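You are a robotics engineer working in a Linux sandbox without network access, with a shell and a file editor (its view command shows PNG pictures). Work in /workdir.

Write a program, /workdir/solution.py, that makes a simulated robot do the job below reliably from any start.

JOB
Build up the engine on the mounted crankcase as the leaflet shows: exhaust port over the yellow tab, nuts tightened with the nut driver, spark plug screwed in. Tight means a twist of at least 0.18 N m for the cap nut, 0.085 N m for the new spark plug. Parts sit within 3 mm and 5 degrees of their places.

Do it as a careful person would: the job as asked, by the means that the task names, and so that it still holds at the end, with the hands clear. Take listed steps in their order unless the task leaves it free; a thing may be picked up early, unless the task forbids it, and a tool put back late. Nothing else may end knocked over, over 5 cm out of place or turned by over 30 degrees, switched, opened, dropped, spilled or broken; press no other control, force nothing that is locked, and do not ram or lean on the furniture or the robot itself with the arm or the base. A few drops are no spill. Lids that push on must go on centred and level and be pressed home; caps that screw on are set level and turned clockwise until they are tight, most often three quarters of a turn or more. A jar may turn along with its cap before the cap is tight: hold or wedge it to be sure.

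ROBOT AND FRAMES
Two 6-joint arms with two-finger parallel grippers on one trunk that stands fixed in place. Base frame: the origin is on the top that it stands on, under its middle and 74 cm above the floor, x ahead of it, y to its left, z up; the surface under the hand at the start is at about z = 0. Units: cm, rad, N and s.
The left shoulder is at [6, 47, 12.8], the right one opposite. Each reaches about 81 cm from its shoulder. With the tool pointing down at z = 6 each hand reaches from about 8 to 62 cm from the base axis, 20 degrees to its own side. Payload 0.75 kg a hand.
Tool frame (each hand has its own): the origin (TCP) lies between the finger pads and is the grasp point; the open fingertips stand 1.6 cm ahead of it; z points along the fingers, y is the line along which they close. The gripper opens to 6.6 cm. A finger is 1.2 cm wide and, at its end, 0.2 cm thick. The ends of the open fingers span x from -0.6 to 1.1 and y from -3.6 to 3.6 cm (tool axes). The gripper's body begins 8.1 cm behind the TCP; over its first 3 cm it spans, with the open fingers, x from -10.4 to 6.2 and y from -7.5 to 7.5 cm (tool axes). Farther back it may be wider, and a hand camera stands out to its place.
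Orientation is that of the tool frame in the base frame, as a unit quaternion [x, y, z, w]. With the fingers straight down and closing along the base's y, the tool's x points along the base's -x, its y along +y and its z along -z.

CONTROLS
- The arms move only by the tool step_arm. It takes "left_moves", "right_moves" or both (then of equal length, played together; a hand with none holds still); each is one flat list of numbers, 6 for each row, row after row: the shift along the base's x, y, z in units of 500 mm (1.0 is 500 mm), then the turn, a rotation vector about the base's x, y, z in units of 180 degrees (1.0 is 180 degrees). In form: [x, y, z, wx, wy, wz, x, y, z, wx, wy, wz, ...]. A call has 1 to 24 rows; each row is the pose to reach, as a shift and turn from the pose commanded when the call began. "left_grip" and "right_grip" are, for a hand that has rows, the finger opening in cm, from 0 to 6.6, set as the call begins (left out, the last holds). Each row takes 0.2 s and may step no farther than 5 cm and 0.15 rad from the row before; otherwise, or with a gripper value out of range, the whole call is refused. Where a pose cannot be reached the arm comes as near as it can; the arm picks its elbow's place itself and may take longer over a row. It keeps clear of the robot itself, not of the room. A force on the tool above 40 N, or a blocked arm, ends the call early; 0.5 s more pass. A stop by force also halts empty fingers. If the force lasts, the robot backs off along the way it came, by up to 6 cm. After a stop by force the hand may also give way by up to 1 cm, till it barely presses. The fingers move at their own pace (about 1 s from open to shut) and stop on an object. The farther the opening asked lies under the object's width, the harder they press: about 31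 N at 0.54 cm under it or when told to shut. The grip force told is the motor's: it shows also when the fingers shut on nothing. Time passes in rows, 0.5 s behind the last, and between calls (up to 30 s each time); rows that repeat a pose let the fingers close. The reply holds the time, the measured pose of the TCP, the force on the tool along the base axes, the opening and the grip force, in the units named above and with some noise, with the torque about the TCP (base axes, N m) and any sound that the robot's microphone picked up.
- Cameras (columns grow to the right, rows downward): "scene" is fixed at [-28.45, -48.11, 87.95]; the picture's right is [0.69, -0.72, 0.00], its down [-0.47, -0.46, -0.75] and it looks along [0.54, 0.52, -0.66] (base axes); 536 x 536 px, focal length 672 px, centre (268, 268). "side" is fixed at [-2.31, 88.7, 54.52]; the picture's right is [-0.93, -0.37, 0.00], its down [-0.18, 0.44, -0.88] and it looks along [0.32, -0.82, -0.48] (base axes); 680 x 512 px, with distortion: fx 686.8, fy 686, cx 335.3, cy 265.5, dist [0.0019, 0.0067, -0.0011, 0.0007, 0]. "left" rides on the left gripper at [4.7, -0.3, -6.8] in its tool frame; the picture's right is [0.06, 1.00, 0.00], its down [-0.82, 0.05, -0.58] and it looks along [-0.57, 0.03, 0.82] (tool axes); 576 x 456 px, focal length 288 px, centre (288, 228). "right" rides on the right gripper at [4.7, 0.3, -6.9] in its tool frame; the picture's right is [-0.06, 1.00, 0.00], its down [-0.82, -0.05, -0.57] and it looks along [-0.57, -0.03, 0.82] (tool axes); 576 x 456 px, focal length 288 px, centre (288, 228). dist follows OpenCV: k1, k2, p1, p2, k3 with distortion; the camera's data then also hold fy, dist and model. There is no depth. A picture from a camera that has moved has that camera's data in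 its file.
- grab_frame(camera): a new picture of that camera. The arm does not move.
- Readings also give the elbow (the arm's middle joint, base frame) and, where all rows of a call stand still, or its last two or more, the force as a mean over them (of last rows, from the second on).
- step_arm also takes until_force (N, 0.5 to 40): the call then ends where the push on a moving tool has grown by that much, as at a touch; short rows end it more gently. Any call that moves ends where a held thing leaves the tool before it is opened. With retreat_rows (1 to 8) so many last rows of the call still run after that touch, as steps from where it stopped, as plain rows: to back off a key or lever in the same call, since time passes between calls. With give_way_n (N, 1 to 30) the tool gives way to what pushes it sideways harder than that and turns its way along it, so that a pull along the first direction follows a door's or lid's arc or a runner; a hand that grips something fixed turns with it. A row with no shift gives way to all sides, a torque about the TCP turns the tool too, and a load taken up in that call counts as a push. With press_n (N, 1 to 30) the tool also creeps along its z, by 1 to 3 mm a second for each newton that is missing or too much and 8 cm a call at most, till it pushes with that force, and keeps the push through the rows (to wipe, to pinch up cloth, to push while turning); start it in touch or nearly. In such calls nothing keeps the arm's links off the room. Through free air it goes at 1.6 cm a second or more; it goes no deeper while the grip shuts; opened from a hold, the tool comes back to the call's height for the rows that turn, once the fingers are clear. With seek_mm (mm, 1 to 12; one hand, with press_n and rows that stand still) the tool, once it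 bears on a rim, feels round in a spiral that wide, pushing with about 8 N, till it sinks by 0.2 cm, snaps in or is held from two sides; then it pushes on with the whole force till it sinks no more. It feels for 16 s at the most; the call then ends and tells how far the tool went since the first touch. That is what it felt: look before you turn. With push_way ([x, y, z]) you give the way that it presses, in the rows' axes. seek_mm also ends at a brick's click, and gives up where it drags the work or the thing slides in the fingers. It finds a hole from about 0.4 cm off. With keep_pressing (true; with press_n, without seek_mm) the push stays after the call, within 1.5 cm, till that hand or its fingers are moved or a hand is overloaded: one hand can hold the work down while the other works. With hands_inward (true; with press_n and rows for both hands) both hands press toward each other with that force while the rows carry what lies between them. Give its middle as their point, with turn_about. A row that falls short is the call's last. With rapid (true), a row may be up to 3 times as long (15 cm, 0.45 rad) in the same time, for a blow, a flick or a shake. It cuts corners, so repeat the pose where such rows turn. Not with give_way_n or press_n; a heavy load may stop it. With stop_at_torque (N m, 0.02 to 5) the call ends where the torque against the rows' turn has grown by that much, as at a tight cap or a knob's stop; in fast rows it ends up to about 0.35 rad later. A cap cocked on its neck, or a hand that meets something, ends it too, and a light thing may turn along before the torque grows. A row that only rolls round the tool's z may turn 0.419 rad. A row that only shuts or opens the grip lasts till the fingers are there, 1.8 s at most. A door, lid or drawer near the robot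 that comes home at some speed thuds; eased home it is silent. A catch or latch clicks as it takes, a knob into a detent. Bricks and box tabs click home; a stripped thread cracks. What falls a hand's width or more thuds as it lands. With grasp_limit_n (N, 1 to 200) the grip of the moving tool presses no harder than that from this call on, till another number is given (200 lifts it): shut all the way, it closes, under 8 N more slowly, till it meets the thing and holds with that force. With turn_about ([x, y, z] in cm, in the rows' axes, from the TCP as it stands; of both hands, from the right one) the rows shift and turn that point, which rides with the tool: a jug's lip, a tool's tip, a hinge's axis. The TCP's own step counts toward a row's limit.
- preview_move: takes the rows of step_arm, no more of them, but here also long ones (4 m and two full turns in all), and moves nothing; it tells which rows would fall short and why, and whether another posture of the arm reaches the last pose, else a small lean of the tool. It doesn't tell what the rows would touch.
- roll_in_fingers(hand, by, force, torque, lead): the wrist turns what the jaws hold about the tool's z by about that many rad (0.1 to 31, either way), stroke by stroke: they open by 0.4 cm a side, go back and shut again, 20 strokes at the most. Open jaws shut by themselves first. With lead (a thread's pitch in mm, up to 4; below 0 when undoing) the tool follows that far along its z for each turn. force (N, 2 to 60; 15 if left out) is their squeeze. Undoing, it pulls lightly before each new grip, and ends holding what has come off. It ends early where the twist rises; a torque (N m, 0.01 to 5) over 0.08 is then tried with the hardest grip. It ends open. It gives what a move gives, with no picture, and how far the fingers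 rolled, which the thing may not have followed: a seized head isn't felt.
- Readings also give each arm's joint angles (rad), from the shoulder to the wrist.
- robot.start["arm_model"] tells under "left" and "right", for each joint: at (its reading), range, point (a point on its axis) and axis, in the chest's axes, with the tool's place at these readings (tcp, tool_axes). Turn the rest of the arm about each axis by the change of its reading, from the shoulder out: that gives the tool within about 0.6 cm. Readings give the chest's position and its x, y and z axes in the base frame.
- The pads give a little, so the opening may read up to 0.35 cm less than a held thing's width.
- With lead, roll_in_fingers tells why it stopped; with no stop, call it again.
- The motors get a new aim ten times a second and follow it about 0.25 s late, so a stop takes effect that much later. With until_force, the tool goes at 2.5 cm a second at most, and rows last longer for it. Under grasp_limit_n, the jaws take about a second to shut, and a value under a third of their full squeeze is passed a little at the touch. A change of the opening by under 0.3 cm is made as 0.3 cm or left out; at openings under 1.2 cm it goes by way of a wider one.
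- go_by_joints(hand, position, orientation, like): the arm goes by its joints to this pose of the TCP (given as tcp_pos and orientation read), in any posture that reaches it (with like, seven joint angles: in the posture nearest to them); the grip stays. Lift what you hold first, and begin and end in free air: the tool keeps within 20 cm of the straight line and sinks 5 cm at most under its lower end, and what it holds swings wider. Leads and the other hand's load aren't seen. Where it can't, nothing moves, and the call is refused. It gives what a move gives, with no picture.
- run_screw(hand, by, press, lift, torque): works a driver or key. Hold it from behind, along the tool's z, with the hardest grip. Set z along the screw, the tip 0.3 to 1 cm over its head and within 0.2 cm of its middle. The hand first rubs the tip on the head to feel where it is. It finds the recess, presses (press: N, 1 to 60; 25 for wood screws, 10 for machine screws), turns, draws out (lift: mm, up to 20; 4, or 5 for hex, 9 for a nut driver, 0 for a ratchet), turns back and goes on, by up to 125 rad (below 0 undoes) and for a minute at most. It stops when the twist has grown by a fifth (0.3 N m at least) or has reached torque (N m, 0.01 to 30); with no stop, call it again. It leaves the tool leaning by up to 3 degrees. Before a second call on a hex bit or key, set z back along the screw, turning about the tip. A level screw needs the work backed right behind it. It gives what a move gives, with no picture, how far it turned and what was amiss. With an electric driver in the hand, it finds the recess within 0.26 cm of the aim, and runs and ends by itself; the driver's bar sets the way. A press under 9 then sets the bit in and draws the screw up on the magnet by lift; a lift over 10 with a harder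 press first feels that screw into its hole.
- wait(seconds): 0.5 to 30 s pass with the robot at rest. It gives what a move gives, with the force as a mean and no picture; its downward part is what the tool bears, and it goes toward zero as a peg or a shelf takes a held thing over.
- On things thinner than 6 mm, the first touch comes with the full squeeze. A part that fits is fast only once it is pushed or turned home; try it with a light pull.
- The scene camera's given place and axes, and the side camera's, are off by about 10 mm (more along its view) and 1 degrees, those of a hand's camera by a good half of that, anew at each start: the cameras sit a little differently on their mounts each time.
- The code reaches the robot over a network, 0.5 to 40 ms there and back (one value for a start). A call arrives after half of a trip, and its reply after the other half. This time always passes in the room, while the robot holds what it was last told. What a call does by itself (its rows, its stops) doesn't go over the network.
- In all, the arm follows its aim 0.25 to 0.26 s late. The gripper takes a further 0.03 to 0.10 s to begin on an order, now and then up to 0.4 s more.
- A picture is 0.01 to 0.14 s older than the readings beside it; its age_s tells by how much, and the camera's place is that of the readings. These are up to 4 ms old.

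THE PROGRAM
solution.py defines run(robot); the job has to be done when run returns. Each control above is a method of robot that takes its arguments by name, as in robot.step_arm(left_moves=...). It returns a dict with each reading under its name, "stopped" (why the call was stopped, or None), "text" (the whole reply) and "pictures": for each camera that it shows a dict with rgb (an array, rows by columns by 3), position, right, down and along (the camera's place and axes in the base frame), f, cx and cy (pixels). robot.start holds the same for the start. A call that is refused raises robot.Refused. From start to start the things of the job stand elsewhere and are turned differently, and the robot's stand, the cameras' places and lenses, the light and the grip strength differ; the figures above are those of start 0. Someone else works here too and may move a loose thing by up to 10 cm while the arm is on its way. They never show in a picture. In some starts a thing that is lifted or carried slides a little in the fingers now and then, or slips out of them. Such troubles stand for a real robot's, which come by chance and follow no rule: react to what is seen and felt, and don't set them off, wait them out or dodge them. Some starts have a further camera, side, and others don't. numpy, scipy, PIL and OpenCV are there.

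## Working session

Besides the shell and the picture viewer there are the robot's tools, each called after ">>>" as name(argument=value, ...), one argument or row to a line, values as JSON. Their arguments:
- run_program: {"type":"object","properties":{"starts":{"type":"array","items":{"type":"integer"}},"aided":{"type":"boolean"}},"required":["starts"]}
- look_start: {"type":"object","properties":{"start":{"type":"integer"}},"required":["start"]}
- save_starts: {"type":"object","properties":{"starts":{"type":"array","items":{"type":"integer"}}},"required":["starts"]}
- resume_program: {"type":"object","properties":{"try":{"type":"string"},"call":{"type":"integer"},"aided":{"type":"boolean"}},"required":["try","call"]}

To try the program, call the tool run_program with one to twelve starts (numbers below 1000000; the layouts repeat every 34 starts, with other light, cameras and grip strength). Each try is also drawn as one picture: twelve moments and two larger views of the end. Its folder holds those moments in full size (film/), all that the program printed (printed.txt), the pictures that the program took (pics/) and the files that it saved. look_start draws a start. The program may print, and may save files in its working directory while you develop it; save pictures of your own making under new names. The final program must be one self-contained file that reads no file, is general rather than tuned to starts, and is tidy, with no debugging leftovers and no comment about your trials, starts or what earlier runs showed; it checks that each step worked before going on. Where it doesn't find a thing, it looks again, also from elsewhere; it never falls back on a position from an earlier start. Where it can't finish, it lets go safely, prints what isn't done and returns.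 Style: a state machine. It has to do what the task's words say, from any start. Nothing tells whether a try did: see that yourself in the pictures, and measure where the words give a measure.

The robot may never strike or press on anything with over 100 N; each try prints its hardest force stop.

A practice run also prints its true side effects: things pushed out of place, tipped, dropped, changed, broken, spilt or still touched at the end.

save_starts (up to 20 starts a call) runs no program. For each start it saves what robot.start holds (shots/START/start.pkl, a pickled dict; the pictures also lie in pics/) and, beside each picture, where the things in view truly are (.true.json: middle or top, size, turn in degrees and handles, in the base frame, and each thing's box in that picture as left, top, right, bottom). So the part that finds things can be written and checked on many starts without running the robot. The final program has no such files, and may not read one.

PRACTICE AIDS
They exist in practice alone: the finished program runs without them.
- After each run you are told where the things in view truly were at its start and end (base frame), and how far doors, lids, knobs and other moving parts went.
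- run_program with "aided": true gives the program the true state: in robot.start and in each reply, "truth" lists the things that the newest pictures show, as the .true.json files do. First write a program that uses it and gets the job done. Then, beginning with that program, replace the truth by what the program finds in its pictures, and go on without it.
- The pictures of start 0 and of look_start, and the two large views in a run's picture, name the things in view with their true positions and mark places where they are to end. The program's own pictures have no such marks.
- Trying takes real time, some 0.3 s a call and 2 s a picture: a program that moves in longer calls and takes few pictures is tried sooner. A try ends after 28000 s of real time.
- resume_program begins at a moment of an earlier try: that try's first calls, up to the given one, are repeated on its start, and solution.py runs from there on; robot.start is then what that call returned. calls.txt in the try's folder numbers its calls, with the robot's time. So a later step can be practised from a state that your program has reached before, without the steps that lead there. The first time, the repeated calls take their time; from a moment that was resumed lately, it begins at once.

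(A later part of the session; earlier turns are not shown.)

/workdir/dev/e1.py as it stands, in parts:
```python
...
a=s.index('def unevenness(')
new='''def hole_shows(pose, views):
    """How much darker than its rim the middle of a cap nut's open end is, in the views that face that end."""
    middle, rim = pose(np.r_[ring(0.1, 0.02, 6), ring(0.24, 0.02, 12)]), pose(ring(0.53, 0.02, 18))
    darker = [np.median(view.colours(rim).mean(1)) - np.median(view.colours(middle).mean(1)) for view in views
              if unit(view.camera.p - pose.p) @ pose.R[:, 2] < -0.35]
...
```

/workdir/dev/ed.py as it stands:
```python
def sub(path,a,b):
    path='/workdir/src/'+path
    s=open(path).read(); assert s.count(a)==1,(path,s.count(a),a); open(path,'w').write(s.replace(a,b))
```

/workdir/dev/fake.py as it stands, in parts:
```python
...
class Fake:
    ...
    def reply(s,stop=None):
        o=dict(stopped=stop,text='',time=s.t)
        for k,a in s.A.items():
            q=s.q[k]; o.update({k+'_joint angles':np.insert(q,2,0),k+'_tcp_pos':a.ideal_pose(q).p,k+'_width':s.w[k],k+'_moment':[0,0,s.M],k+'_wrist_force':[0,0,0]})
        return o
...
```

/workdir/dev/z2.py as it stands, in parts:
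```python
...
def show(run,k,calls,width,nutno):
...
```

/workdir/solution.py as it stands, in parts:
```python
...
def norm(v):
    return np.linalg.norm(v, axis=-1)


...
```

```bash
cd /workdir; cat src/a_geometry.py src/b_arm.py | grep -v '^\s*trace('
```

```text
"""Builds up the blower engine: gaskets, barrel, head, cap nuts and spark plug.

Lengths are in cm and angles in rad. The arms' readings are off by some degrees, so the program first
calibrates both arms from hand-camera pictures; all planning is then done in that calibrated frame.
"""
import collections
import itertools

import cv2
import numpy as np
from scipy import ndimage
from scipy.sparse import csgraph
from scipy.spatial.transform import Rotation

# ----------------------------------------------------------------------------- geometry

X, Y, Z = np.eye(3)
DEG = np.pi / 180


def vec(*values):
    return np.array(values, float)


def norm(v):
    return np.linalg.norm(v, axis=-1)


def unit(v):
    return v / (norm(v)[..., None] + 1e-12)


def turn(w):
    """Rotation matrix of a rotation vector."""
    return cv2.Rodrigues(np.array(w, float))[0]


def turn_of(R):
    """Rotation vector of a rotation matrix."""
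    return Rotation.from_matrix(R).as_rotvec()


def wrap(angle, period=2 * np.pi):
    return (angle + period / 2) % period - period / 2


def skew(v):
    return np.cross(np.eye(3), v[..., None, :])


class Pose:
    """A rigid transform: position p and axes R (as columns)."""

    def __init__(self, p=(0, 0, 0), R=np.eye(3)):
        self.p, self.R = np.array(p, float), np.array(R, float)

    def __matmul__(self, other):
        return Pose(self(other.p), self.R @ other.R)

    def __call__(self, points):
        return np.asarray(points, float) @ self.R.T + self.p

    def local(self, points):
        return (np.asarray(points, float) - self.p) @ self.R

    def inv(self):
        return Pose(-self.p @ self.R, self.R.T)

    def moved(self, shift, rotation=(0, 0, 0)):
        """Shifted and turned about its own origin, along the parent's axes."""
        return Pose(self.p + shift, turn(rotation) @ self.R)

    def raised(self, height):
        return self.moved(height * Z)

    def to(self, other):
        """The shift and turn that lead to the other pose."""
        return np.r_[other.p - self.p, turn_of(other.R @ self.R.T)]

    @property
    def yaw(self):
        return np.arctan2(self.R[1, 0], self.R[0, 0])

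    @property
    def tilt(self):
        return np.arccos(np.clip(self.R[2, 2], -1, 1))


def upright(p, yaw=0.0):
    return Pose(p, turn(yaw * Z))


def about(centre, angle, rise=0.0):
    """A turn about the upright through a point."""
    return upright(centre + rise * Z, angle) @ Pose(-centre)


def axes_along(direction):
    """Axes whose z lies along a direction and whose y is level."""
    return turn(np.arctan2(direction[1], direction[0]) * Z) @ turn(np.arctan2(norm(direction[:2]), direction[2]) * Y)


def pointing_down(yaw, pitch=0.0, lean=0.0):
    """Tool axes with the fingers down; the camera is on the side opposite to yaw."""
    return turn(yaw * Z) @ turn(pitch * Y) @ turn(lean * X) @ np.diag([-1.0, 1.0, -1.0])


def box_points(low, high, gap=2.0):
    axes = [np.linspace(a, b, 2 + int((b - a) / gap)) for a, b in zip(low, high)]
    points = np.array(list(itertools.product(*axes)))
    return points[np.any((points == low) | (points == high), 1)]


def jacobian(function, x, step=1e-3):
    """How the pose function(x) shifts and turns with each element of x."""
    here = function(x)
    return np.array([here.to(function(x + step * e)) for e in np.eye(len(x))]).T / step


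# ----------------------------------------------------------------------------- arms

UPPER_ARM, ELBOW_BEND, FOREARM, HAND = np.hypot(30, 6), np.arctan2(6, 30), 30.0, 19.97
# Plans keep within these limits; a move that has been begun may pass them by the leeway.
JOINT_LOW = vec(-1.3, -1.75, 0.42, -2.95, 0.25, -2.92)
JOINT_HIGH = vec(2.2, 1.17, 3.0, 2.95, 2.13, 2.92)
LEEWAY = vec(0.04, 0.04, 0.12, 0.04, 0.04, 0.04)
# How far each joint trails its aim as it turns down or up: a constant, and a part for each link that gravity pulls on.
FRICTION_LAG = DEG * np.array([
    [(-0.2, 0, 0, 0), (-0.85, -1.6, -0.75, -0.35), (0.3, 0, -1.25, -0.34), (-0.15, 0, 0, 0), (-0.15, 0, 0, -0.13), (-0.17, 0, 0, 0)],
    [(0.14, 0, 0, 0), (0.35, -0.64, -0.2, -0.05), (0.45, 0, -0.45, -0.11), (0.2, 0, 0, 0), (0.19, 0, 0, -0.24), (0.2, 0, 0, 0)]])
OPEN = 6.6


class Trouble(Exception):
    """A step did not work out."""


class Arm:
    """One arm: its calibrated kinematics and its moves.

    q are joint angles as they are read. The calibration holds the joints' offsets (0:6), the shift and turn of
    the hand camera on its mount (6:12), and the shift and tilt of the arm's base (12:17). gain is that camera's
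    white balance.
    """

    def __init__(self, robot, side):
        self.robot, self.side = robot, side
        self.sign = -1 if side == "left" else 1
        self.shoulder = vec(6, -47 * self.sign, 12.8)
        self.calibration = np.zeros(17)
        self.bias, self.gain = np.zeros(3), np.ones(3)
        self.friction = FRICTION_LAG.copy()
        self.take_readings(robot.start)
        self.aim = self.read
        self.mount = self.read.inv() @ camera_pose(robot.start["pictures"][side])

    # kinematics

    def links(self, q):
        """Elbow, wrist and tool pose of the ideal arm."""
        waist, slope = turn(self.sign * q[0] * Z), q[1] + q[2]
        elbow = self.shoulder + UPPER_ARM * waist @ vec(np.sin(q[1] + ELBOW_BEND), 0, np.cos(q[1] + ELBOW_BEND))
        fore = waist @ turn(slope * Y)
        wrist = elbow + FOREARM * fore[:, 2]
        R = fore @ turn(self.sign * q[3] * Z) @ turn(q[4] * Y) @ turn(self.sign * q[5] * Z)
        return elbow, wrist, Pose(wrist + HAND * R[:, 2], R)

    def ideal_pose(self, q):
        return self.links(q)[2]

    def ideal_joints(self, pose):
        wrist = pose.p - HAND * pose.R[:, 2] - self.shoulder
        waist = np.arctan2(wrist[1], wrist[0])
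        cosine = np.clip((wrist @ wrist - UPPER_ARM ** 2 - FOREARM ** 2) / (2 * UPPER_ARM * FOREARM), -1, 1)
        bend = np.arccos(cosine)
        slope = np.arctan2(norm(wrist[:2]), wrist[2]) - np.arctan2(FOREARM * np.sin(bend), UPPER_ARM + FOREARM * cosine)
        M = (turn(waist * Z) @ turn((slope + bend) * Y)).T @ pose.R
        return vec(self.sign * waist, slope - ELBOW_BEND, bend + ELBOW_BEND, self.sign * np.arctan2(M[1, 2], M[0, 2]),
                   np.arccos(np.clip(M[2, 2], -1, 1)), self.sign * np.arctan2(M[2, 1], -M[2, 0]))

    def base_error(self, calibration):
        R = turn(np.r_[calibration[15:17], 0])
        return Pose(self.shoulder + calibration[12:15] - R @ self.shoulder, R)

    def tool_at(self, q, calibration=None):
        c = self.calibration if calibration is None else calibration
        return self.base_error(c) @ self.ideal_pose(q + c[:6])

    def camera_on_tool(self, calibration=None):
        c = self.calibration if calibration is None else calibration
        return self.mount.moved(c[6:9], c[9:12])

    def camera_at(self, q, calibration=None):
        return self.tool_at(q, calibration) @ self.camera_on_tool(calibration)

    def joints_for(self, tool):
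        return self.ideal_joints(self.base_error(self.calibration).inv() @ tool) - self.calibration[:6]

    def to_spare(self, tool):
        """How far each joint is from its limits at a pose."""
        q = self.joints_for(tool)
        return np.minimum(q - JOINT_LOW, JOINT_HIGH - q)

    def reaches(self, tool, margin=0.0):
        return bool(np.all(self.to_spare(tool) > margin))

    def lag_band(self, q):
        """The lags between which friction holds each joint still."""
        hand = turn((q[1] + q[2]) * Y) @ turn(q[3] * Z) @ turn(q[4] * Y)
        return self.friction @ vec(1, np.sin(q[1] + ELBOW_BEND), np.sin(q[1] + q[2]), hand[0, 2])

    @property
    def tool(self):
        return self.tool_at(self.q)

    # readings

    def take_readings(self, reply):
        """The joint readings give the better orientation, the pose reading the better position."""
        angles = np.array(reply[self.side + "_joint angles"], float)[[0, 1, 3, 4, 5, 6]]
        self.read = Pose(reply[self.side + "_tcp_pos"] + self.bias, self.ideal_pose(angles).R)
        self.q = self.ideal_joints(self.read)
        self.width = reply[self.side + "_width"]
        self.torque = reply[self.side + "_moment"][2]
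        self.force = np.array(reply[self.side + "_wrist_force"], float)
        self.reply = reply

    def learn_bias(self, views):
        """Parts the camera's given place on the tool from a constant offset in the pose readings."""
        rates = np.concatenate([np.c_[view.read.R, np.eye(3)] for view in views])
        found = np.linalg.lstsq(rates, np.concatenate([view.given.p - view.read.p for view in views]), rcond=None)[0]
        self.mount = Pose(found[:3], Rotation.from_matrix([view.read.R.T @ view.given.R for view in views]).mean().as_matrix())
        self.aim, self.bias = self.aim.moved(found[3:] - self.bias), found[3:]
        self.take_readings(self.reply)

    def call(self, control, **arguments):
        """Calls a control that leaves the arm's aim where the arm ends."""
        self.take_readings(getattr(self.robot, control)(**arguments))
        return self.reply

    def look(self):
        return View(self, self.robot.grab_frame(camera=self.side)["pictures"][self.side])

    # moves

    def play(self, aims, grip=None, **options):
        """Plays ideal tool poses as rows. Returns why the arm was stopped, or None."""
        for first in range(0, len(aims), 20):
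            chunk = aims[first:first + 20]
            rows = np.array([self.aim.to(aim) for aim in chunk]) / vec(50, 50, 50, np.pi, np.pi, np.pi)
            arguments = {self.side + "_moves": rows.ravel().tolist(), **options}
            if grip is not None and first == 0:
                arguments[self.side + "_grip"] = float(np.clip(grip, 0, OPEN))
            stopped = self.call("step_arm", **arguments)["stopped"]
            self.aim = self.read if stopped else chunk[-1]
            if stopped:
                return stopped
        return None

    def follow(self, path, grip=None, insist=False, wait=0, rest=0, **options):
        """Runs through joint angles, each joint aimed ahead by the lag that its friction causes."""
        lag = self.ideal_joints(self.aim) - self.q
        beyond = (lag - np.clip(lag, *self.lag_band(self.q))) * insist
        aims, last = [self.aim], self.q
        for q in path:
            low, high = self.lag_band(q) + (np.minimum(beyond, 0), np.maximum(beyond, 0))
            lag, last = np.clip(lag + 10 * (q - last), low, high), q
            aims += steps_between(aims[-1], self.ideal_pose(q + lag), 4.9, 0.44 if options.get("rapid") else 0.147)
        stretched = bool(last[2] < 0.65)
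        return self.play(aims[:1] * wait + aims[1:] + aims[-1:] * max(rest, stretched), grip, **options)

    def swing(self, tool, grip=None, pace=1.0):
        """Goes to a pose by the joints, through free air."""
        start, goal = self.q, self.joints_for(tool)
        fine = np.linspace(start, goal, 61)
        poses = [self.ideal_pose(q) for q in fine]
        effort = np.r_[0, np.cumsum([max(norm(d[:3]) / 4.2, norm(d[3:]) / 0.135) + 1e-6
                                     for d in (a.to(b) for a, b in zip(poses, poses[1:]))])] / pace
        count = int(np.ceil(effort[-1]))
        marks = np.r_[np.linspace(0, 1, count + 1)[1:-1], 1 - 0.35 / count, 1] * effort[-1]
        path = [start + (goal - start) * s for s in np.interp(marks, effort, np.linspace(0, 1, 61))]
        if self.follow(path, grip, rest=1):
            raise Trouble("the %s arm was stopped on its way" % self.side)
        lag = self.ideal_joints(self.aim) - self.q
        for j in np.flatnonzero(abs(goal - start) > 3 * DEG):
            way = int(goal[j] > start[j])
            self.friction[way, j, 0] += 0.12 * np.clip(lag[j] - self.lag_band(self.q)[way, j], -0.6 * DEG, 0.6 * DEG)
        self.regain()

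    def glide(self, tool, step=1.5, via=(), **options):
        """Goes to a pose in straight lines. Returns why the arm was stopped, or None."""
        corners = [self.tool, *via, tool]
        return self.follow([self.joints_for(pose) for start, end in zip(corners, corners[1:])
                            for pose in steps_between(start, end, step, 0.12)], **options)

    def lift(self, tool, step, via=()):
        """Glides up to a pose in free air."""
        if self.glide(tool, step, via):
            raise Trouble("the %s hand was stopped on its way up" % self.side)
        self.regain()

    def feel_toward(self, tool, step=0.3, **options):
        """Glides toward a pose that may lie beyond a touch."""
        if self.glide(tool, step, rest=1, **options):
            self.anchor()

    def settle(self, tool, point, within=0.1, tries=4):
        """Nudges the joints, the light ones by preference, till a point of the tool is over its place."""
        tip, scale = Pose(point), vec(within, within, 0.2, 1.2 * DEG, 1.2 * DEG, 0.6 * DEG)
        for attempt in range(tries + 1):
            miss = (self.tool @ tip).to(tool @ tip)
            if (norm(miss[:2]) < within * (1 + 0.15 * attempt) and abs(miss[5]) < 1.0 * DEG) or attempt == tries:
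                return
            J, wanted = jacobian(lambda q: self.tool_at(q) @ tip, self.q) / scale[:, None], miss * (1, 1, 0, 1, 1, 1) / scale
            for free in ([0, 3, 4, 5], [0, 2, 3, 4, 5], [0, 1, 2, 3, 4, 5]):
                change = np.zeros(6)
                change[free] = np.linalg.lstsq(J[:, free], wanted, rcond=None)[0]
                if norm(J @ change - wanted) < 1.1:
                    break
            self.follow([self.q + np.where(abs(change) > 0.04 * DEG, change, 0)], insist=True, rest=1)

    def lower(self, tool, point, within, via=()):
        """Glides down to a pose, insists if a point of the tool stays too high, and centres that point."""
        for insist in (False, True, True):
            if self.tool(point)[2] - tool(point)[2] > 0.1 and self.glide(tool, 0.55, () if insist else via, insist=insist):
                raise Trouble("the %s hand met something on its way down" % self.side)
        self.regain()
        self.settle(tool, point, within)

    def twist(self, tool, centre, angle, step=0.14, sink=0.0, **options):
        """Turns the hand from a pose, clockwise about the upright through a point; it eases in and out."""
        count = max(1, int(np.ceil(abs(angle) / step)))
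        shares = np.linspace(0, 1, count + 1)[1:]
        if count > 1 and step > 0.15:
            shares = np.r_[0.35 / count, (shares[:-1] + shares[1:]) / 2 - 0.15 / count, 1 - 0.25 / count, 1]
        path = [self.joints_for(about(centre, -share * angle, -share * sink) @ tool) for share in shares]
        return self.follow(path, **options, **({"rapid": True} if step > 0.15 else {}))

    def press(self, force, **options):
        """Creeps down till it pushes with the force."""
        self.play([self.aim] * 2, press_n=force, push_way=[0, 0, -1], **options)
        self.anchor()

    def anchor(self):
        """Makes the arm's aim known again after a stop, or a control that moved it by itself."""
        aim = self.ideal_pose(self.q + self.lag_band(self.q).mean(0))
        self.call("go_by_joints", hand=self.side, position=(aim.p - self.bias).tolist(),
                  orientation=Rotation.from_matrix(aim.R).as_quat().tolist(), like=list(self.reply[self.side + "_joint angles"]))
        self.aim = aim

    def regain(self):
        """Anchors the aim if the arm stands farther from it than friction explains."""
        lag = self.ideal_joints(self.aim) - self.q
        if abs(lag - np.clip(lag, *self.lag_band(self.q))).max() > 1.1 * DEG:
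            self.anchor()

    def set_grip(self, width, force=None):
        options = {} if force is None else {"grasp_limit_n": force}
        self.play([self.aim] * (1 if force is None else 5), width, **options)


def steps_between(start, goal, shift, angle):
    """Poses on the straight way to the goal, no farther apart than given."""
    way = start.to(goal)
    count = max(1, int(np.ceil(max(norm(way[:3]) / shift, norm(way[3:]) / angle))))
    return [start.moved(way[:3] * k / count, way[3:] * k / count) for k in range(1, count + 1)]
```

```bash
cd /workdir; cat src/c_view.py src/d_calibrate.py src/g_find.py | grep -v '^\s*trace('
```

```text
# ----------------------------------------------------------------------------- pictures

FOCAL, CENTRE, COLUMNS, ROWS = 288.0, vec(287.5, 227.5), 576, 456
LENS = np.array([[FOCAL, 0, CENTRE[0]], [0, FOCAL, CENTRE[1]], [0, 0, 1]])
PIXELS = np.stack(np.meshgrid(np.arange(COLUMNS), np.arange(ROWS)), -1).astype(np.float32)
TIP_Z = 1.6
TIP = vec(0.35, 0, TIP_Z)


def hand_at(point, yaw, pitch=0.0, lean=0.0):
    """The tool pose that has the middle of the fingertips at a point."""
    R = pointing_down(yaw, pitch, lean)
    return Pose(point - R @ TIP, R)


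def pivot(angle):
    """A turn about the line between the fingertips, in the tool's frame."""
    return Pose(TIP, turn(angle * Y)) @ Pose(-TIP)


def camera_pose(picture):
    u, _, vt = np.linalg.svd(np.array([picture["right"], picture["down"], picture["along"]], float).T)
    return Pose(picture["position"], u @ vt)


def project(camera, points):
    local = camera.local(points)
    return FOCAL * local[..., :2] / np.maximum(local[..., 2:], 0.5) + CENTRE


def amplified(rgb, gain):
    return np.ascontiguousarray(np.minimum(rgb * gain + 0.5, 255), np.uint8)


def sample(image, pixels):
    """The image's values at pixel places (rows by columns by 2)."""
    pixels = np.asarray(pixels, np.float32)
    return cv2.remap(image, pixels[..., 0], pixels[..., 1], cv2.INTER_LINEAR, borderMode=cv2.BORDER_REPLICATE)


def finger_edges(width, side):
    """Start and end of a finger's three outer edges as its camera sees them (tool frame)."""
    inner, outer = side * width / 2, side * (width / 2 + 0.11)
    top, low = vec(0.854, inner, TIP_Z), vec(-0.161, inner, TIP_Z)
    back = vec(0.854, outer, TIP_Z)
    along_back, along_low = vec(0.191, side * 0.467, -1), vec(-0.36, side * 0.1, -1)
    return [(back + 0.15 * along_back, back + 3.0 * along_back),
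            (low + 0.2 * (top - low), top + 0.15 * (low - top)),
            (low + 4.5 * along_low, low + 0.2 * along_low)]


class View:
    """A picture of a hand camera, with the arm's posture when it was taken."""

    def __init__(self, arm, picture):
        self.arm, self.width = arm, arm.width
        self.rgb = amplified(picture["rgb"], arm.gain)
        self.read, self.given = arm.read.moved(-arm.bias), camera_pose(picture)
        self.place()

    def place(self, margin=5):
        """Takes the camera's pose and the fingers' outline from the arm's calibration."""
        self.q = self.arm.ideal_joints(self.given @ self.arm.mount.inv())
        self.tool, self.camera = self.arm.tool_at(self.q), self.arm.camera_at(self.q)
        hidden = np.zeros((ROWS, COLUMNS), np.uint8)
        for side in (-1, 1):
            (back, far_back), _, (far_low, low) = (project(self.arm.camera_on_tool(), np.array(edge))
                                                   for edge in finger_edges(self.width, side))
            knuckle = far_back + 0.15 * (far_back - back)
            outline = [back - 0.06 * (far_back - back), knuckle, knuckle + (side * 200, -12), knuckle + (side * 900, 200),
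                       low + 4 * (far_low - low), low - 0.05 * (far_low - low)]
            cv2.fillPoly(hidden, [np.round(outline).astype(np.int32)], 1)
        self.free = 1 - cv2.dilate(hidden, np.ones((2 * margin + 1,) * 2, np.uint8))
        self.free[[0, 1, -2, -1]] = self.free[:, [0, 1, -2, -1]] = 0

    def project(self, points):
        return project(self.camera, points)

    def shows(self, pixels):
        column, row = np.moveaxis(np.clip(np.round(pixels), 0, (COLUMNS - 1, ROWS - 1)).astype(int), -1, 0)
        return self.free[row, column] > 0

    def rays(self, pixels):
        return unit(np.concatenate([(pixels - CENTRE) / FOCAL, np.ones_like(pixels[..., :1])], -1) @ self.camera.R.T)

    def weight(self):
        """How well each pixel shows the table: steeply from above is best."""
        steep = np.maximum(-self.rays(PIXELS[4::8, 4::8])[..., 2] - 0.45, 0).astype(np.float32) / 0.55
        return cv2.resize(steep, (COLUMNS, ROWS)) * self.free

    def colours(self, points):
        """The logarithms of the colours at points."""
        return np.log(sample(self.rgb, self.project(points)[None])[0] + 12.0)

    def paint(self, image, points, value):
        """Fills what the hull of some points covers."""
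        points = points[self.camera.local(points)[:, 2] > 1]
        if len(points) > 2:
            cv2.fillConvexPoly(image, cv2.convexHull(self.project(points).round().astype(np.int32)), value)


def find_edges(image, pixels, normals, reach, polarity=0):
    """How far along each normal the best edge lies, and its contrast. Polarity 1 asks for dark to light."""
    steps = np.arange(-reach - 1.5, reach + 1.6, 0.5)
    along = normals[:, ::-1] * (1, -1)
    profile = sum(sample(image, (pixels + k * along)[:, None] + steps[:, None] * normals[:, None]).astype(np.float32)
                  for k in (-1, 0, 1)) / 3
    rise = profile[:, 4:] - profile[:, :-4]
    contrast = np.maximum(polarity * rise.mean(-1), 0) if polarity else np.sqrt((rise ** 2).mean(-1))
    left, middle, right = contrast[:, :-2], contrast[:, 1:-1], contrast[:, 2:]
    steps = steps[3:-3]
    score = np.where((middle >= left) & (middle > right), np.sqrt(middle) * np.exp(-0.5 * (steps / reach) ** 2), 0)
    pick = np.arange(len(pixels)), score.argmax(1)
    bend = np.minimum(left[pick] - 2 * middle[pick] + right[pick], -1e-3)
    return steps[pick[1]] + np.clip(0.25 * (left[pick] - right[pick]) / bend, -0.3, 0.3), middle[pick] * (score[pick] > 0)


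def image_normals(camera, points, tangents):
    pixels = project(camera, points)
    along = unit(project(camera, points + 0.05 * tangents) - pixels)
    return pixels, along[:, ::-1] * (1, -1)


def pixel_gradient(camera, points):
    """How the pixel of each point moves with the point (n by 2 by 3)."""
    local = camera.local(points)
    depth = np.maximum(local[:, 2], 0.5)[:, None]
    return FOCAL / depth[..., None] * (camera.R.T[:2] - (local[:, :2] / depth)[..., None] * camera.R[:, 2])


# ----------------------------------------------------------------------------- calibration

CALIBRATION_SPREAD = np.r_[vec(1, 0.7, 0.7, 3, 3, 3) * DEG, [0.6] * 3, [0.5 * DEG] * 3, [0.12] * 3, [0.25 * DEG] * 2]
TABLE_COLOUR = vec(118, 140, 113)


def balance_colours(arm, views):
    """Takes the cast out of a camera's pictures and brightens dim ones. Above the fingers they show mostly the table."""
    gain = TABLE_COLOUR / np.median([view.rgb[:150] for view in views], (0, 1, 2))
    gain /= min(gain.mean(), 1)
    arm.gain = arm.gain * gain
    for view in views:
        view.rgb = amplified(view.rgb, gain)


def table_mask(rgb):
    red, green, blue = np.moveaxis(cv2.GaussianBlur(rgb, (0, 0), 1).astype(np.float32) + 1, -1, 0)
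    return ((green > 1.06 * red) & (green < 1.7 * red) & (green > 1.04 * blue) & (green > 50)).astype(np.uint8)


def feature_tracks(views):
    """Spots seen in several views, each as a list of (view, pixel, whether it lies on the table top)."""
    sift, matcher = cv2.SIFT_create(contrastThreshold=0.008, enable_precise_upscale=True), cv2.BFMatcher()
    pixels, looks, on_table, parent = [], [], [], {}
    for view in views:
        grey = cv2.cvtColor(view.rgb, cv2.COLOR_RGB2GRAY)
        spots, descriptors = sift.detectAndCompute(grey, cv2.erode(view.free, np.ones((9, 9))))
        room = cv2.distanceTransform(table_mask(view.rgb), cv2.DIST_L2, 3)
        pixels.append(np.array([s.pt for s in spots]))
        looks.append(descriptors)
        on_table.append([room[int(s.pt[1]), int(s.pt[0])] > 1.5 * s.size + 2 for s in spots])

    def root(item):
        while parent.setdefault(item, item) != item:
            item = parent[item]
        return item

    for a, b in itertools.combinations([k for k in range(len(views)) if len(pixels[k]) > 12], 2):
        pairs = np.array([(m.queryIdx, m.trainIdx) for m, rival in matcher.knnMatch(looks[a], looks[b], k=2)
                          if m.distance < 0.75 * rival.distance])
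        if len(pairs) >= 12:
            _, agree = cv2.findEssentialMat(pixels[a][pairs[:, 0]], pixels[b][pairs[:, 1]], LENS, cv2.RANSAC, 0.999, 0.8, 300)
            if agree is not None and agree.sum() >= 10:
                for i, j in pairs[agree.ravel() > 0]:
                    parent[root((a, i))] = root((b, j))
    tracks = {}
    for k, i in list(parent):
        tracks.setdefault(root((k, i)), []).append((k, pixels[k][i], on_table[k][i]))
    return [track for track in tracks.values() if len({k for k, _, _ in track}) == len(track)]


def rough_mount(arm, width, image):
    """The shift of the camera on its mount that puts the open fingers' tips where the picture shows them."""
    grey = cv2.GaussianBlur(image[..., 1], (0, 0), 1)
    dark = cv2.morphologyEx((grey < 0.55 * np.median(grey[:150])).astype(np.uint8), cv2.MORPH_OPEN, np.ones((3, 3)))
    labels, tips = cv2.connectedComponents(dark)[1], []
    for columns in (slice(60, 280), slice(296, 516)):
        half = labels[:, columns]
        rows, cols = np.nonzero(half == 1 + np.bincount(half[300:].ravel(), minlength=2)[1:].argmax())
        if not len(rows):
            raise Trouble("the %s camera does not show the fingers" % arm.side)
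        tips.append((columns.start + cols[rows == rows.min()].mean(), rows.min() - 1))
    corners, shift = np.array([(0.854, side * (width / 2 + 0.11), TIP_Z) for side in (-1, 1)]), np.zeros(3)
    for _ in range(4):
        camera = arm.mount.moved(shift)
        shift += np.linalg.lstsq(pixel_gradient(camera, corners).reshape(4, 3), (project(camera, corners) - tips).ravel(),
                                 rcond=None)[0]
    return shift


def fit_mount(arm, outlines):
    """Fits the camera's mount to the fingers' edges in (opening, picture) pairs. Returns its information matrix."""
    arm.calibration[6:12] = np.r_[rough_mount(arm, *outlines[0]), 0, 0, 0]
    for reach in (8, 6, 4, 3, 2, 2):
        camera, H = arm.camera_on_tool(), np.diag(CALIBRATION_SPREAD[6:12] ** -2)
        g = H @ arm.calibration[6:12]
        for (width, image), side in itertools.product(outlines, (-1, 1)):
            inside = project(camera, vec(0.3, side * (width / 2 + 0.6), -0.4))
            for (start, end), count in zip(finger_edges(width, side), (20, 10, 20)):
                points = np.linspace(start, end, count)
                pixels, normals = image_normals(camera, points, unit(end - start))
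                normals *= np.sign(((pixels - inside) * normals).sum(1))[:, None]
                offsets, contrast = find_edges(image, pixels, normals, reach, polarity=1)
                moves = np.einsum("ni,nij->nj", normals, pixel_gradient(camera, points))
                rates = np.c_[-moves, np.cross(moves, points - camera.p)]
                weight = (contrast > 15) * (5 / reach) ** 2 / (1 + (3 * offsets / reach) ** 2)
                H += rates.T * weight @ rates
                g -= rates.T * weight @ offsets
        arm.calibration[6:12] -= np.linalg.solve(H, g)
    return H


def calibrate(arms, views, finger_views):
    """Bundle adjustment of both arms' calibrations. Returns the spots' places and the median miss in pixels."""
    prior = np.diag(np.tile(CALIBRATION_SPREAD ** -2, 2))
    for k, arm in enumerate(arms):
        own = [view for view in views if view.arm is arm]
        outlines = [(own[-1].width, np.percentile([view.rgb for view in own], 60, 0).astype(np.uint8))]
        outlines += [(view.width, view.rgb) for view in finger_views if view.arm is arm]
        arm.calibration = np.zeros(17)
        arm.learn_bias(own)
        prior[17 * k + 6:17 * k + 12, 17 * k + 6:17 * k + 12] = fit_mount(arm, outlines)
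        for view in own:
            view.place()
    spots, flat, seen = [], [], []
    for track in feature_tracks(views):
        across = [np.eye(3) - np.outer(ray, ray) for ray in (views[k].rays(pixel) for k, pixel, _ in track)]
        if np.linalg.eigvalsh(sum(across))[0] > 0.015:
            spot = np.linalg.solve(sum(across), sum(m @ views[k].camera.p for m, (k, _, _) in zip(across, track)))
            if -8 < spot[2] < 30:
                seen += [(k, len(spots), *pixel) for k, pixel, _ in track]
                spots.append(spot)
                flat.append(all(on_table for _, _, on_table in track))
    if len(spots) < 60:
        raise Trouble("the pictures show too little to calibrate the arms")
    spots, flat, seen = np.array(spots), np.array(flat), np.array(seen)
    view_of, spot_of, pixels = seen[:, 0].astype(int), seen[:, 1].astype(int), seen[:, 2:]
    owner = [arms.index(view.arm) for view in views]
    first = np.array([arm.calibration for arm in arms])
    state = first.copy()
    for step in range(26):
        scale = max(0.6, 20 * 0.7 ** step)
        if step % 6 == 0:
            twists = np.zeros((len(views), 6, 2, 17))
            for twist, view, k in zip(twists, views, owner):
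                twist[:, k] = jacobian(lambda c: view.arm.camera_at(view.q, c), state[k])
        miss, by_spot, by_state = np.zeros((len(seen), 2)), np.zeros((len(seen), 2, 3)), np.zeros((len(seen), 2, 34))
        for index, (view, k) in enumerate(zip(views, owner)):
            rows, camera = view_of == index, view.arm.camera_at(view.q, state[k])
            points = spots[spot_of[rows]]
            miss[rows], by_spot[rows] = project(camera, points) - pixels[rows], pixel_gradient(camera, points)
            by_state[rows] = np.concatenate([-by_spot[rows], by_spot[rows] @ skew(points - camera.p)], 2) \
                @ twists[index].reshape(6, 34)
        weight = 2 * (1 + (norm(miss) / scale) ** 2) ** (-0.5 if step < 14 else -1)
        by_spot, by_state, wmiss = by_spot * weight[:, None, None], by_state * weight[:, None, None], miss * weight[:, None]
        spot_h, spot_g, link = np.tile(np.eye(3) * 1e-3, (len(spots), 1, 1)), np.zeros((len(spots), 3)), np.zeros((len(spots), 34, 3))
        np.add.at(spot_h, spot_of, by_spot.transpose(0, 2, 1) @ by_spot)
        np.add.at(spot_g, spot_of, np.einsum("nij,ni->nj", by_spot, wmiss))
        np.add.at(link, spot_of, by_state.transpose(0, 2, 1) @ by_spot)
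        level = flat * (20 / scale) ** 2 / (1 + (4 * spots[:, 2] / scale) ** 2) ** 2
        spot_h[:, 2, 2] += level
        spot_g[:, 2] += level * spots[:, 2]
        spot_h, rates = np.linalg.inv(spot_h), by_state.reshape(-1, 34)
        H = rates.T @ rates + prior - np.einsum("mij,mkj->ik", link @ spot_h, link)
        g = rates.T @ wmiss.ravel() + prior @ (state - first).ravel() - np.einsum("mij,mj->i", link @ spot_h, spot_g)
        change = -np.linalg.solve(H, g)
        state += change.reshape(2, 17)
        spots -= np.einsum("mij,mj->mi", spot_h, spot_g + change @ link)
    for arm, calibration in zip(arms, state):
        arm.calibration = calibration
    for view in views:
        view.place()
    worst = np.zeros(len(spots))
    np.maximum.at(worst, spot_of, norm(miss))
    return spots[worst < 1.0], float(np.median(norm(miss)))


# ----------------------------------------------------------------------------- finding things

TABLE = vec(-8, -62), vec(72, 56)


class Chart:
    """A part of the table from above, as the views show it at a height."""

    def __init__(self, views, low, high, cell):
        self.views, self.low, self.cell, self.known = views, np.array(low, float), cell, {}
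        self.size = tuple(int(n) for n in (high - self.low) / cell)

    def around(self, point, radius):
        return Chart(self.views, point[:2] - radius, point[:2] + radius, self.cell)

    def place(self, column, row):
        return self.low + self.cell * vec(column, row)

    def covers(self, point):
        return bool(np.all(point[:2] > self.low) and np.all(point[:2] < self.place(*self.size)))

    def warp(self, view, image, z):
        plane = np.array([[self.cell, 0, self.low[0]], [0, self.cell, self.low[1]], [0, 0, z]]) - np.outer(view.camera.p, Z)
        return cv2.warpPerspective(image, LENS @ view.camera.R.T @ plane, self.size, flags=cv2.WARP_INVERSE_MAP | cv2.INTER_LINEAR)

    def edges(self, z):
        """The edges on which the views agree, each as the cosine and sine of twice its normal's angle."""
        if z not in self.known:
            total, weights = np.zeros((2, *self.size[::-1]), np.float32), 0.25
            for view in self.views:
                weight = self.warp(view, view.weight(), z)
                if weight.any():
                    image = self.warp(view, np.sqrt(view.rgb, dtype=np.float32), z)
                    gx, gy = cv2.Sobel(image, -1, 1, 0), cv2.Sobel(image, -1, 0, 1)
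                    xx, yy, xy = (cv2.transform(a * b, np.ones((1, 3))) for a, b in ((gx, gx), (gy, gy), (gx, gy)))
                    total += np.array([xx - yy, 2 * xy]) * (weight / (xx + yy + 30))
                    weights = weights + weight
            self.known[z] = total / weights
        return self.known[z]

    def search(self, shape, rest, period, count=6):
        """The poses that best explain the edges, for a shape that rests as given but is shifted and turned."""
        points, tangents = shape.outline(rest, 300 * Z)
        level = abs(tangents @ rest.R[2]) < 0.35
        points, tangents = rest(points[level]), tangents[level] @ rest.R.T
        radius = norm(points[:, :2]).max()
        coarse = max(1, int(radius ** 0.7 / 11 / self.cell + 0.5))
        cell, half = self.cell * coarse, int(radius / self.cell / coarse) + 2
        levels = np.round(points[:, 2] / cell / 3) * cell * 3
        layers = [(levels == z, [cv2.blur(layer, (coarse + 1 | 1,) * 2)[::coarse, ::coarse] for layer in self.edges(round(z, 2))])
                  for z in np.unique(levels) if (levels == z).mean() > 0.04]
        yaws = np.linspace(0, period, int(period * radius / cell / 1.8) + 2)[:-1]
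        best, best_yaw = -1, 0
        for yaw in yaws:
            spots = np.round((points @ turn(yaw * Z).T)[:, 1::-1] / cell).astype(int) + half
            angles, score = 2 * (np.arctan2(tangents[:, 1], tangents[:, 0]) + yaw), 0
            for chosen, layer in layers:
                for image, part in zip(layer, (-np.cos(angles), -np.sin(angles))):
                    kernel = np.zeros((2 * half + 1,) * 2, np.float32)
                    np.add.at(kernel, tuple(spots[chosen].T), part[chosen] / len(points))
                    score = score + cv2.filter2D(image, -1, kernel, borderType=cv2.BORDER_CONSTANT)
            best, best_yaw = np.maximum(best, score), np.where(score > best, yaw, best_yaw)
        return [(best[row, column], upright(np.r_[self.place(column * coarse, row * coarse), 0], best_yaw[row, column]) @ rest)
                for row, column in peaks(best, 0.4 * radius / cell, count)]


def smooth(image, sigma):
    return cv2.GaussianBlur(image, (0, 0), sigma)


def peaks(score, apart, count):
    """Rows and columns of the highest local maxima."""
    rows, columns = np.nonzero((score == ndimage.maximum_filter(score, 2 * int(apart) + 3)) & (score > 0))
    order = np.argsort(-score[rows, columns])[:count]
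    return list(zip(rows[order], columns[order]))
```

```bash
cd /workdir; cat src/h_plan.py src/j_plan.py | grep -v '^\s*trace('
```

```text
# ----------------------------------------------------------------------------- keeping clear

HAND_BODY = np.concatenate([box_points((-2.6, -7.5, -10.2), (2.6, 7.5, -8.1)), box_points((3, -1.2, -9), (6.3, 1.2, -6.9)),
                            box_points((-10.4, -2.5, -14), (-3.5, 2.5, -10.3), 2.6),
                            box_points((-3.5, -3.3, -22), (3.5, 3.3, -10), 4)])
FINGER_SECTIONS = [(0, 0.85, 0.11), (0.5, 0.95, 0.35), (1.1, 1.06, 0.62), (2, 1.24, 1.05), (3, 1.45, 1.5),
                   (4.2, 2.0, 2.1), (5.6, 2.6, 3.0), (7.5, 1.8, 3.0)]
FORCED = 30.0  # the cost of a pose that is possible, but leaves no margin
JOINT_LEVERS = vec(50, 50, 38, 20, 20, 12)
ROBOT_BOXES = [(Pose(), (-5, -5, 0), (5, 5, 4.8)), (Pose(), (-4, -3.6, 0), (3.6, 3.6, 11)),
               (Pose((0, 0, 8), turn(-0.38 * Y)), (-2.4, -2.2, 0), (2.4, 2.2, 70))] \
    + [box for y in (-47, 47) for box in ((Pose((6, y, 0)), (-10.5, -10.5, 0), (10.5, 10.5, 1.5)),
                                          (Pose((6, y, 0)), (-6.5, -6.5, 0), (6.5, 6.5, 16)))]


def finger_points(width):
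    return np.array([(x, side * (width / 2 + y), TIP_Z - back) for back, top, thick in FINGER_SECTIONS
                     for x in np.linspace(-0.16 - 0.36 * min(back, 6), top, 3) for y in (0.1 * back, thick) for side in (-1, 1)])


class Room:
    """The obstacles at one moment, as boxes; thin ones are thickened downward, lest a finger pass through them."""

    def __init__(self, boxes):
        boxes = [(pose, np.minimum(low, np.subtract(high, 0.7)), high) for pose, low, high in boxes]
        self.R = np.array([pose.R for pose, _, _ in boxes])
        self.centre = np.array([pose(np.add(low, high) / 2) for pose, low, high in boxes])
        self.half = np.array([np.subtract(high, low) / 2 for _, low, high in boxes])

    def distance(self, points):
        """From each point to the nearest box, or to the zone that the robot keeps clear round an arm's foot; below zero inside."""
        beyond = abs((points - self.centre[:, None]) @ self.R) - self.half[:, None]
        to_foot = norm(np.c_[points[:, 0] - 6, abs(points[:, 1]) - 47, np.maximum(points[:, 2] - 4, 0)]) - 12.3
        return np.minimum((norm(np.maximum(beyond, 0)) + np.minimum(beyond.max(-1), 0)).min(0), to_foot)

    def gaps(self, arm, tool, width):
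        """How clear the fingers are, and how clear the hand's body and the forearm."""
        elbow, wrist, _ = arm.links(arm.joints_for(tool))
        body = tool(HAND_BODY)
        return (self.distance(tool(finger_points(width))).min(),
                min(self.distance(body).min(), body[:, 2].min(), self.distance(np.linspace(wrist, elbow, 8)[:6]).min() - 4))

    def clearance(self, arm, tool, width, load=None):
        points = tool(finger_points(width) if load is None else np.r_[finger_points(width), load])
        return min(self.gaps(arm, tool, width)[1], self.distance(points).min(), points[:, 2].min())


def strain(arm, tool):
    """Zero in an easy posture, growing toward the joints' limits, and infinite beyond their leeway."""
    spare = arm.to_spare(tool)
    if np.any(spare < -LEEWAY):
        return np.inf
    return float((np.maximum(1 - spare / 0.35, 0) ** 2 + np.maximum(1 - spare / 0.12, 0)).sum() + FORCED * (spare.min() < 0))


def over(arm, tool, height):
    """The pose above that of an empty hand, along its pads, and pitched as far as the arm needs to get there."""
    best, up = (-np.inf, None), Z - tool.R[:, 1] * tool.R[2, 1]
    for pitch, way in itertools.product(range(0, 49, 4), (-1, 1)):
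        pose = tool.moved(height * up / up[2]) @ pivot(way * pitch * DEG)
        best = max(best, (arm.to_spare(pose).min(), pose), key=lambda item: item[0])
        if best[0] > 0.1 or height == 0:
            break
    return best[1]


def shaft(arm, tool, start, end, gap=0.55):
    """The poses of an empty hand on its way from one height above a pose to another."""
    return [over(arm, tool, height) for height in np.linspace(start, end, 2 + int(abs(end - start) / gap))[1:]]


def arm_boxes(arm):
    """An arm as an obstacle for the other one."""
    elbow, wrist, _ = arm.links(arm.q)
    boxes = [(arm.tool, (-3, -7.5, -10.5), (6.5, 7.5, -6.5)), (arm.tool, (-10.5, -3.5, -23), (3.5, 3.5, -10)),
             (arm.tool, (-2.5, -5.5, -7), (2.5, 5.5, TIP_Z))]
    for start, end in ((arm.shoulder, elbow), (elbow, wrist)):
        boxes.append((Pose(start, axes_along(end - start)), (-4.5, -4.5, -4), (4.5, 4.5, norm(end - start) + 3)))
    return boxes


def route(arm, room, goal, width, load, margin):
    """Joint angles to pass through on a clear way to the goal, or None: a lazily checked road map with random stops."""
    ends, chance = [arm.tool, goal], np.random.default_rng(round(10 * margin))
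    tight = [min(margin, 0.8 * room.clearance(arm, end, width, load) - 0.05) for end in ends]

    def clear(q):
        tool = arm.tool_at(q)
        need = min([margin] + [gap + 0.2 * norm(end.to(tool) * (1, 1, 1, 8, 8, 8)) for gap, end in zip(tight, ends)])
        return room.clearance(arm, tool, width, load) >= need

    def passable(a, b):
        count = 2 + int(abs(b - a) @ JOINT_LEVERS / 2.5)
        return all(clear(a + (b - a) * k / count) for k in chance.permutation(np.arange(1, count)))

    nodes, known = [arm.q, arm.joints_for(goal)], {}
    fresh = [arm.joints_for(end.moved(far * way)) for end in ends for way in (Z, -end.R[:, 2]) for far in (3, 6, 10, 15, 21)]
    for _ in range(4):
        nodes += [q for q in fresh if np.all(q > JOINT_LOW) and np.all(q < JOINT_HIGH) and clear(q)]
        lengths = norm((np.array(nodes)[:, None] - nodes) * JOINT_LEVERS) + 6
        for _ in range(150):
            for pair, good in known.items():
                if not good:
                    lengths[pair] = lengths[pair[::-1]] = 0
            before = csgraph.dijkstra(lengths, indices=1, return_predecessors=True)[1]
            if before[0] < 0:
                break
            way = [0]
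            while way[-1] != 1:
                way.append(before[way[-1]])
            for pair in zip(way, way[1:]):
                if pair not in known:
                    known[pair] = passable(nodes[pair[0]], nodes[pair[1]])
                if not known[pair]:
                    break
            else:
                return [nodes[k] for k in way[1:]]
        fresh = [nodes[0] + chance.uniform(-0.2, 1.2, 6) * (nodes[1] - nodes[0])
                 + chance.normal((0, -0.25, -0.1, 0, 0, 0), (0.2, 0.25, 0.3, 0.3, 0.3, 0.3)) for _ in range(25)]
    return None


# ----------------------------------------------------------------------------- choosing a hand and a grasp

Plan = collections.namedtuple("Plan", "cost arm grasp seat")
HOVER, LEAST_LIFT, SHOVE = 2.0, 1.0, 4.5


class Place:
    """Where a thing is to go: poses on a base, which it enters from above over a depth, some with a twist.

    entry is the method of the hands that gets the thing in.
    """

    def __init__(self, base, poses, depth=0.0, entry=None, twist=0.0):
        self.base, self.poses, self.depth, self.entry, self.twist = base, poses, depth, entry, twist

    def seats(self):
        return [(self.base.pose if self.base else Pose()) @ pose for pose in self.poses]


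def seats_round(point, count):
    return [upright(point, k * 2 * np.pi / count) for k in range(count)]


class Planner:
    """Weighs the ways to take a thing and to put it down among the other things.

    tried are hand poses used before; reserve is the room kept for a grasp that turns out otherwise than planned.
    """

    def __init__(self, scene, arms, thing, tried, reserve):
        self.scene, self.arms, self.thing, self.tried, self.reserve, self.known = scene, arms, thing, tried, reserve, {}
        self.touch = 0.1 if thing in scene.gaskets else 0.0
        self.things, self.room = Room(scene.bulk(thing)), Room(scene.bulk(thing) + [box(200, 200, -9, 0)])

    def effort(self, arm, poses, width, touch=0.0, risk=0.2):
        """How awkward some poses of the hand are. The fingers may touch by so much, and at a high cost risk more."""
        cost = max(strain(arm, pose) for pose in poses)
        if cost < np.inf and np.all(abs(np.diff([arm.joints_for(pose) for pose in poses], axis=0)) < 1.2):
            fingers, body = np.min([self.room.gaps(arm, pose, width) for pose in poses], 0)
            spare = min(fingers + touch - 0.02, (body - 0.5) / 2)
            if spare > -risk:
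                return cost + max(0, 1 - fingers / 0.35) + 2 * max(0, 1 - body / 2.5) + FORCED * (spare < 0)
        return np.inf

    def way_out(self, arm, tool, pose):
        """Poses of the empty hand on its way up from the thing."""
        rise = max(pose(self.thing.points)[:, 2].max(), self.scene.rim(self.thing, pose), tool(TIP)[2]) - tool(TIP)[2]
        return [over(arm, tool, height) for height in (1, rise / 2 + 1, rise + HOVER)]

    def taking(self, arm, grasp, pose, lift):
        tool = pose @ grasp.tool
        if tool.R[2, 2] > -0.45 or not arm.reaches(tool):
            return np.inf
        poses = [tool.raised(lift), tool] + self.way_out(arm, tool, pose)
        repeats = sum(norm(change[:3]) < 1.5 and norm(change[3:]) < 20 * DEG for change in map(tool.to, self.tried))
        return grasp.cost + 3 * (1 + tool.R[2, 2]) + 1.5 * repeats + self.effort(arm, poses, self.thing.opening(grasp), self.touch)

    def putting(self, arm, grasp, place, seat):
        """The cost of setting the thing on a seat with a grasp."""
        tool = seat @ grasp.tool
        if tool.R[2, 2] > -0.1 or abs(tool.R[2, 1]) > 0.3:
            return np.inf
        key = (arm.side, *np.round(np.r_[tool.p, tool.R.ravel()], 2))
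            poses = [tool.raised(place.depth + HOVER), tool.raised(place.depth), tool]
            poses += [about(seat.p, -share * place.twist) @ tool for share in (0.5, 1) if place.twist]
            self.known[key] = np.inf
            if all(arm.reaches(pose, -LEEWAY) for pose in poses):
                leave = (0.15 - self.reserve, 0.0) if place.twist else (0.15, 0.2)
                effort = self.effort(arm, poses + self.way_out(arm, poses[-1], seat), self.thing.opening(grasp), *leave)
                blind = max(0, -tool.R[2, 0] - 0.2)
                self.known[key] = effort + 2 * (1 + tool.R[2, 2]) + 2 * blind

    def best_seat(self, arm, grasp, place):
        return min(((self.putting(arm, grasp, place, seat), seat) for seat in place.seats()), key=lambda item: item[0])

    def transfer(self, pose, place, lift, good=0.0, limit=FORCED):
        """The best plan for one hand to take the thing from a pose to a place, or None. The search ends at a good cost."""
        options = [(grasp.cost + 3 * (1 + (pose.R @ grasp.tool.R)[2, 2]), grasp) for grasp in self.thing.grasps()]
        best = Plan(limit, None, None, None)
        for (least, grasp), arm in itertools.product(sorted(options, key=lambda item: item[0]), self.arms):
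            if max(least, good) < best.cost and any((seat.R @ grasp.tool.R)[2, 2] < -0.1 for seat in place.seats()):
                cost = self.taking(arm, grasp, pose, lift)
                if cost < best.cost:
                    more, seat = self.best_seat(arm, grasp, place)
                    best = min(best, Plan(cost + more, arm, grasp, seat), key=lambda plan: plan.cost)
        return best if best.arm else None

    def free_places(self, near, rests):
        """Clear places on the table, for each of the ways to rest, with a seat for each heading."""
        spots = np.array([(x, y, 0.0) for x in range(12, 48, 3) for y in range(-36, 37, 3)])
        spots = spots[(self.things.distance(spots) > self.thing.radius + 4.5) & (norm(spots - near * (1, 1, 0)) > 3)]
        for spot in sorted(spots, key=lambda spot: norm(spot - near) + abs(spot[1]) / 2)[:21:10]:
            for rest in rests:
                centred = Pose(-rest(self.thing.centre) * (1, 1, 0)) @ rest
                yield [seat @ centred for seat in seats_round(spot, 8)]

    def stop_at(self, seats):
        """A place on the table with these seats, and with those that look the same."""
        return Place(None, [seat @ spin for seat in seats for spin in seats_round(0 * Z, self.thing.turns)])

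    def relay(self, pose, place, lift):
        """A plan that takes the thing to a spot on the table, if possible one from which it can go on to the place."""
        first = None
        for seats in self.free_places(pose.p, self.thing.rests):
            plan = self.transfer(pose, self.stop_at(seats), lift, 3.0)
            first = first or plan
            if plan:
                onward = [(plan.cost, seat) for seat in seats for plan in [self.transfer(seat, place, HOVER, 3.0)] if plan]
                for _, seat in sorted(onward, key=lambda item: item[0]):
                    plan = self.transfer(pose, self.stop_at([seat]), lift)
                    if plan:
                        return plan
        return first

    def shove(self, opening):
        """How the fingertips can push the thing from behind into the open: (arm, first tool pose, shift)."""
        pose, own, best = self.thing.pose, Room(self.thing.bulk()), (2 * FORCED,)
        points, middle = pose(self.thing.points) + 0.3 * Z, pose(self.thing.centre)
        target = np.r_[middle[:2], min(middle[2], points[:, 2].min() + 0.3)]
        for heading in np.arange(0, 360, 15) * DEG:
            way = turn(heading * Z) @ X
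            gaps = [self.things.distance(points + far * way).min() for far in np.linspace(0, SHOVE, 7)]
            if min(gaps) < min(gaps[0], 0.5) - 0.15:
                continue
            crowding = 2.5 * max(5 - gaps[-1], 0) + 0.12 * norm(middle + SHOVE * way - 30 * X)
            for aside, pitch, arm in itertools.product((0, 180, 90, -90), (-20, 20, -35, 35, 0), self.arms):
                tool = hand_at(target, heading + aside * DEG, pitch * DEG)
                cost = crowding + (tool.R[:, 2] @ way < 0.3) + (abs(aside) == 90)
                while own.distance(tool(finger_points(opening))).min() < 0.6:
                    tool = tool.moved(-0.3 * way)
                if cost + self.effort(arm, [tool], opening, self.touch) < best[0]:
                    poses = self.way_out(arm, tool, pose)[::-1] + [tool.moved(far * way) for far in np.linspace(0, SHOVE, 4)]
                    cost += self.effort(arm, poses + self.way_out(arm, poses[-1], pose), opening, self.touch)
                    best = min(best, (cost, arm, tool, SHOVE * way), key=lambda item: item[0])
        if best[0] == 2 * FORCED:
            raise Trouble("no hand can take or push the %s as it lies" % self.thing.name)
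        return best[1:]

    def strokes(self, pose):
        """The hand and the grasp that turn the thing farthest where it stands: (arm, first tool pose, angle, grasp)."""
        height, depths, widths = self.thing.grip[:3]
        best = (-np.inf,)
        for arm, pitch in itertools.product(self.arms, (0, -15, -30, -45, -60)):
            grasp = Grasp(hand_at(height * Z, 0, pitch * DEG) @ Pose(depths[0] * Z), widths[0], 0)
            run, last = [], None
            for yaw in np.arange(720, 0, -10) * DEG:
                tool = upright(pose.p, yaw) @ grasp.tool
                q = arm.joints_for(tool)
                if not arm.reaches(tool, 0.07) or self.effort(arm, [tool], self.thing.opening(grasp)) >= FORCED:
                    run = []
                    continue
                run, last = (run if run and abs(q - last).max() < 0.6 else []) + [tool], q
                merit = (len(run) - 1) * 10 + pitch
                if merit > best[0]:
                    best = (merit, arm, run[0], (len(run) - 1) * 10 * DEG, grasp)
        if best[0] == -np.inf:
            raise Trouble("no hand can turn the %s" % self.thing.name)
        return best[1:]
```

```bash
cd /workdir/dev; python3 - <<'E'
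from ed import sub
sub('d_calibrate.py',"""    worst = np.zeros(len(spots))
    np.maximum.at(worst, spot_of, norm(miss))
    return spots[worst < 1.0], float(np.median(norm(miss)))
""","")
sub('d_calibrate.py',""" calibrations. Returns the spots' places and the median miss in pixels.""",""" calibrations, on spots that several views show.""")
sub('b_arm.py','''"""Calls a control that leaves the arm's aim where the arm ends."""''','''"""Calls a control, and takes this arm's readings from the reply."""''')
E
cd ..; grep -n "sink\|about(" src/*.py | cut -c1-170; grep -n "calibrate(" src/*.py dev/fake.py dev/harness.py dev/y1.py| cut -c1-160; python3 build.py final; awk 'length>140{print NR": "$0}' solution.py; python3 - <<'E'
import ast,collections,re
s=open('/workdir/solution.py').read(); t=ast.parse(s)
words=collections.Counter(re.findall(r'[A-Za-z_]\w*',s))
print('once:',[w for n in ast.walk(t) for w in ([n.name] if isinstance(n,(ast.FunctionDef,ast.ClassDef)) else [n.id] if isinstance(n,ast.Name) and isinstance(n.ctx,ast.Store) else [n.attr] if isinstance(n,ast.Attribute) and isinstance(n.ctx,ast.Store) else []) if words[w]==1])
for f in ast.walk(t):
    if isinstance(f,ast.FunctionDef):
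        st={n.id for n in ast.walk(f) if isinstance(n,ast.Name) and isinstance(n.ctx,ast.Store)}|{a.arg for a in f.args.args}
        ld={n.id for n in ast.walk(f) if isinstance(n,ast.Name) and isinstance(n.ctx,ast.Load)}
        u=st-ld-{'_','self'}
        if u: print(f.name,u)
E
```

```text
src/a_geometry.py:93:def about(centre, angle, rise=0.0):
src/b_arm.py:214:    def twist(self, tool, centre, angle, step=0.14, sink=0.0, **options):
src/b_arm.py:220:        path = [self.joints_for(about(centre, -share * angle, -share * sink) @ tool) for share in shares]
src/j_plan.py:68:            poses += [about(seat.p, -share * place.twist) @ tool for share in (0.5, 1) if place.twist]
src/l_hands.py:18:        return about(self.origin.p, -angle) @ self.first
src/d_calibrate.py:96:def calibrate(arms, views, finger_views):
src/k_cell.py:147:        calibrate(self.arms, self.views, self.finger_views)
src/k_cell.py:167:        calibrate(self.arms, self.views + close, self.finger_views)
1192:                 if abs(self.level(thing, middle) - level) > 0.1 or level + height < 0 or (height > 0 and room.distance(middle[None])[0] < -0.5):
1230:                                                                 & ~shape.hides(spots * (0.94, 1, 1), pose.local(view.camera.p))] for view in views])
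once: ['__matmul__', '__call__']
start_thread {'attempt'}
engage {'place'}
```

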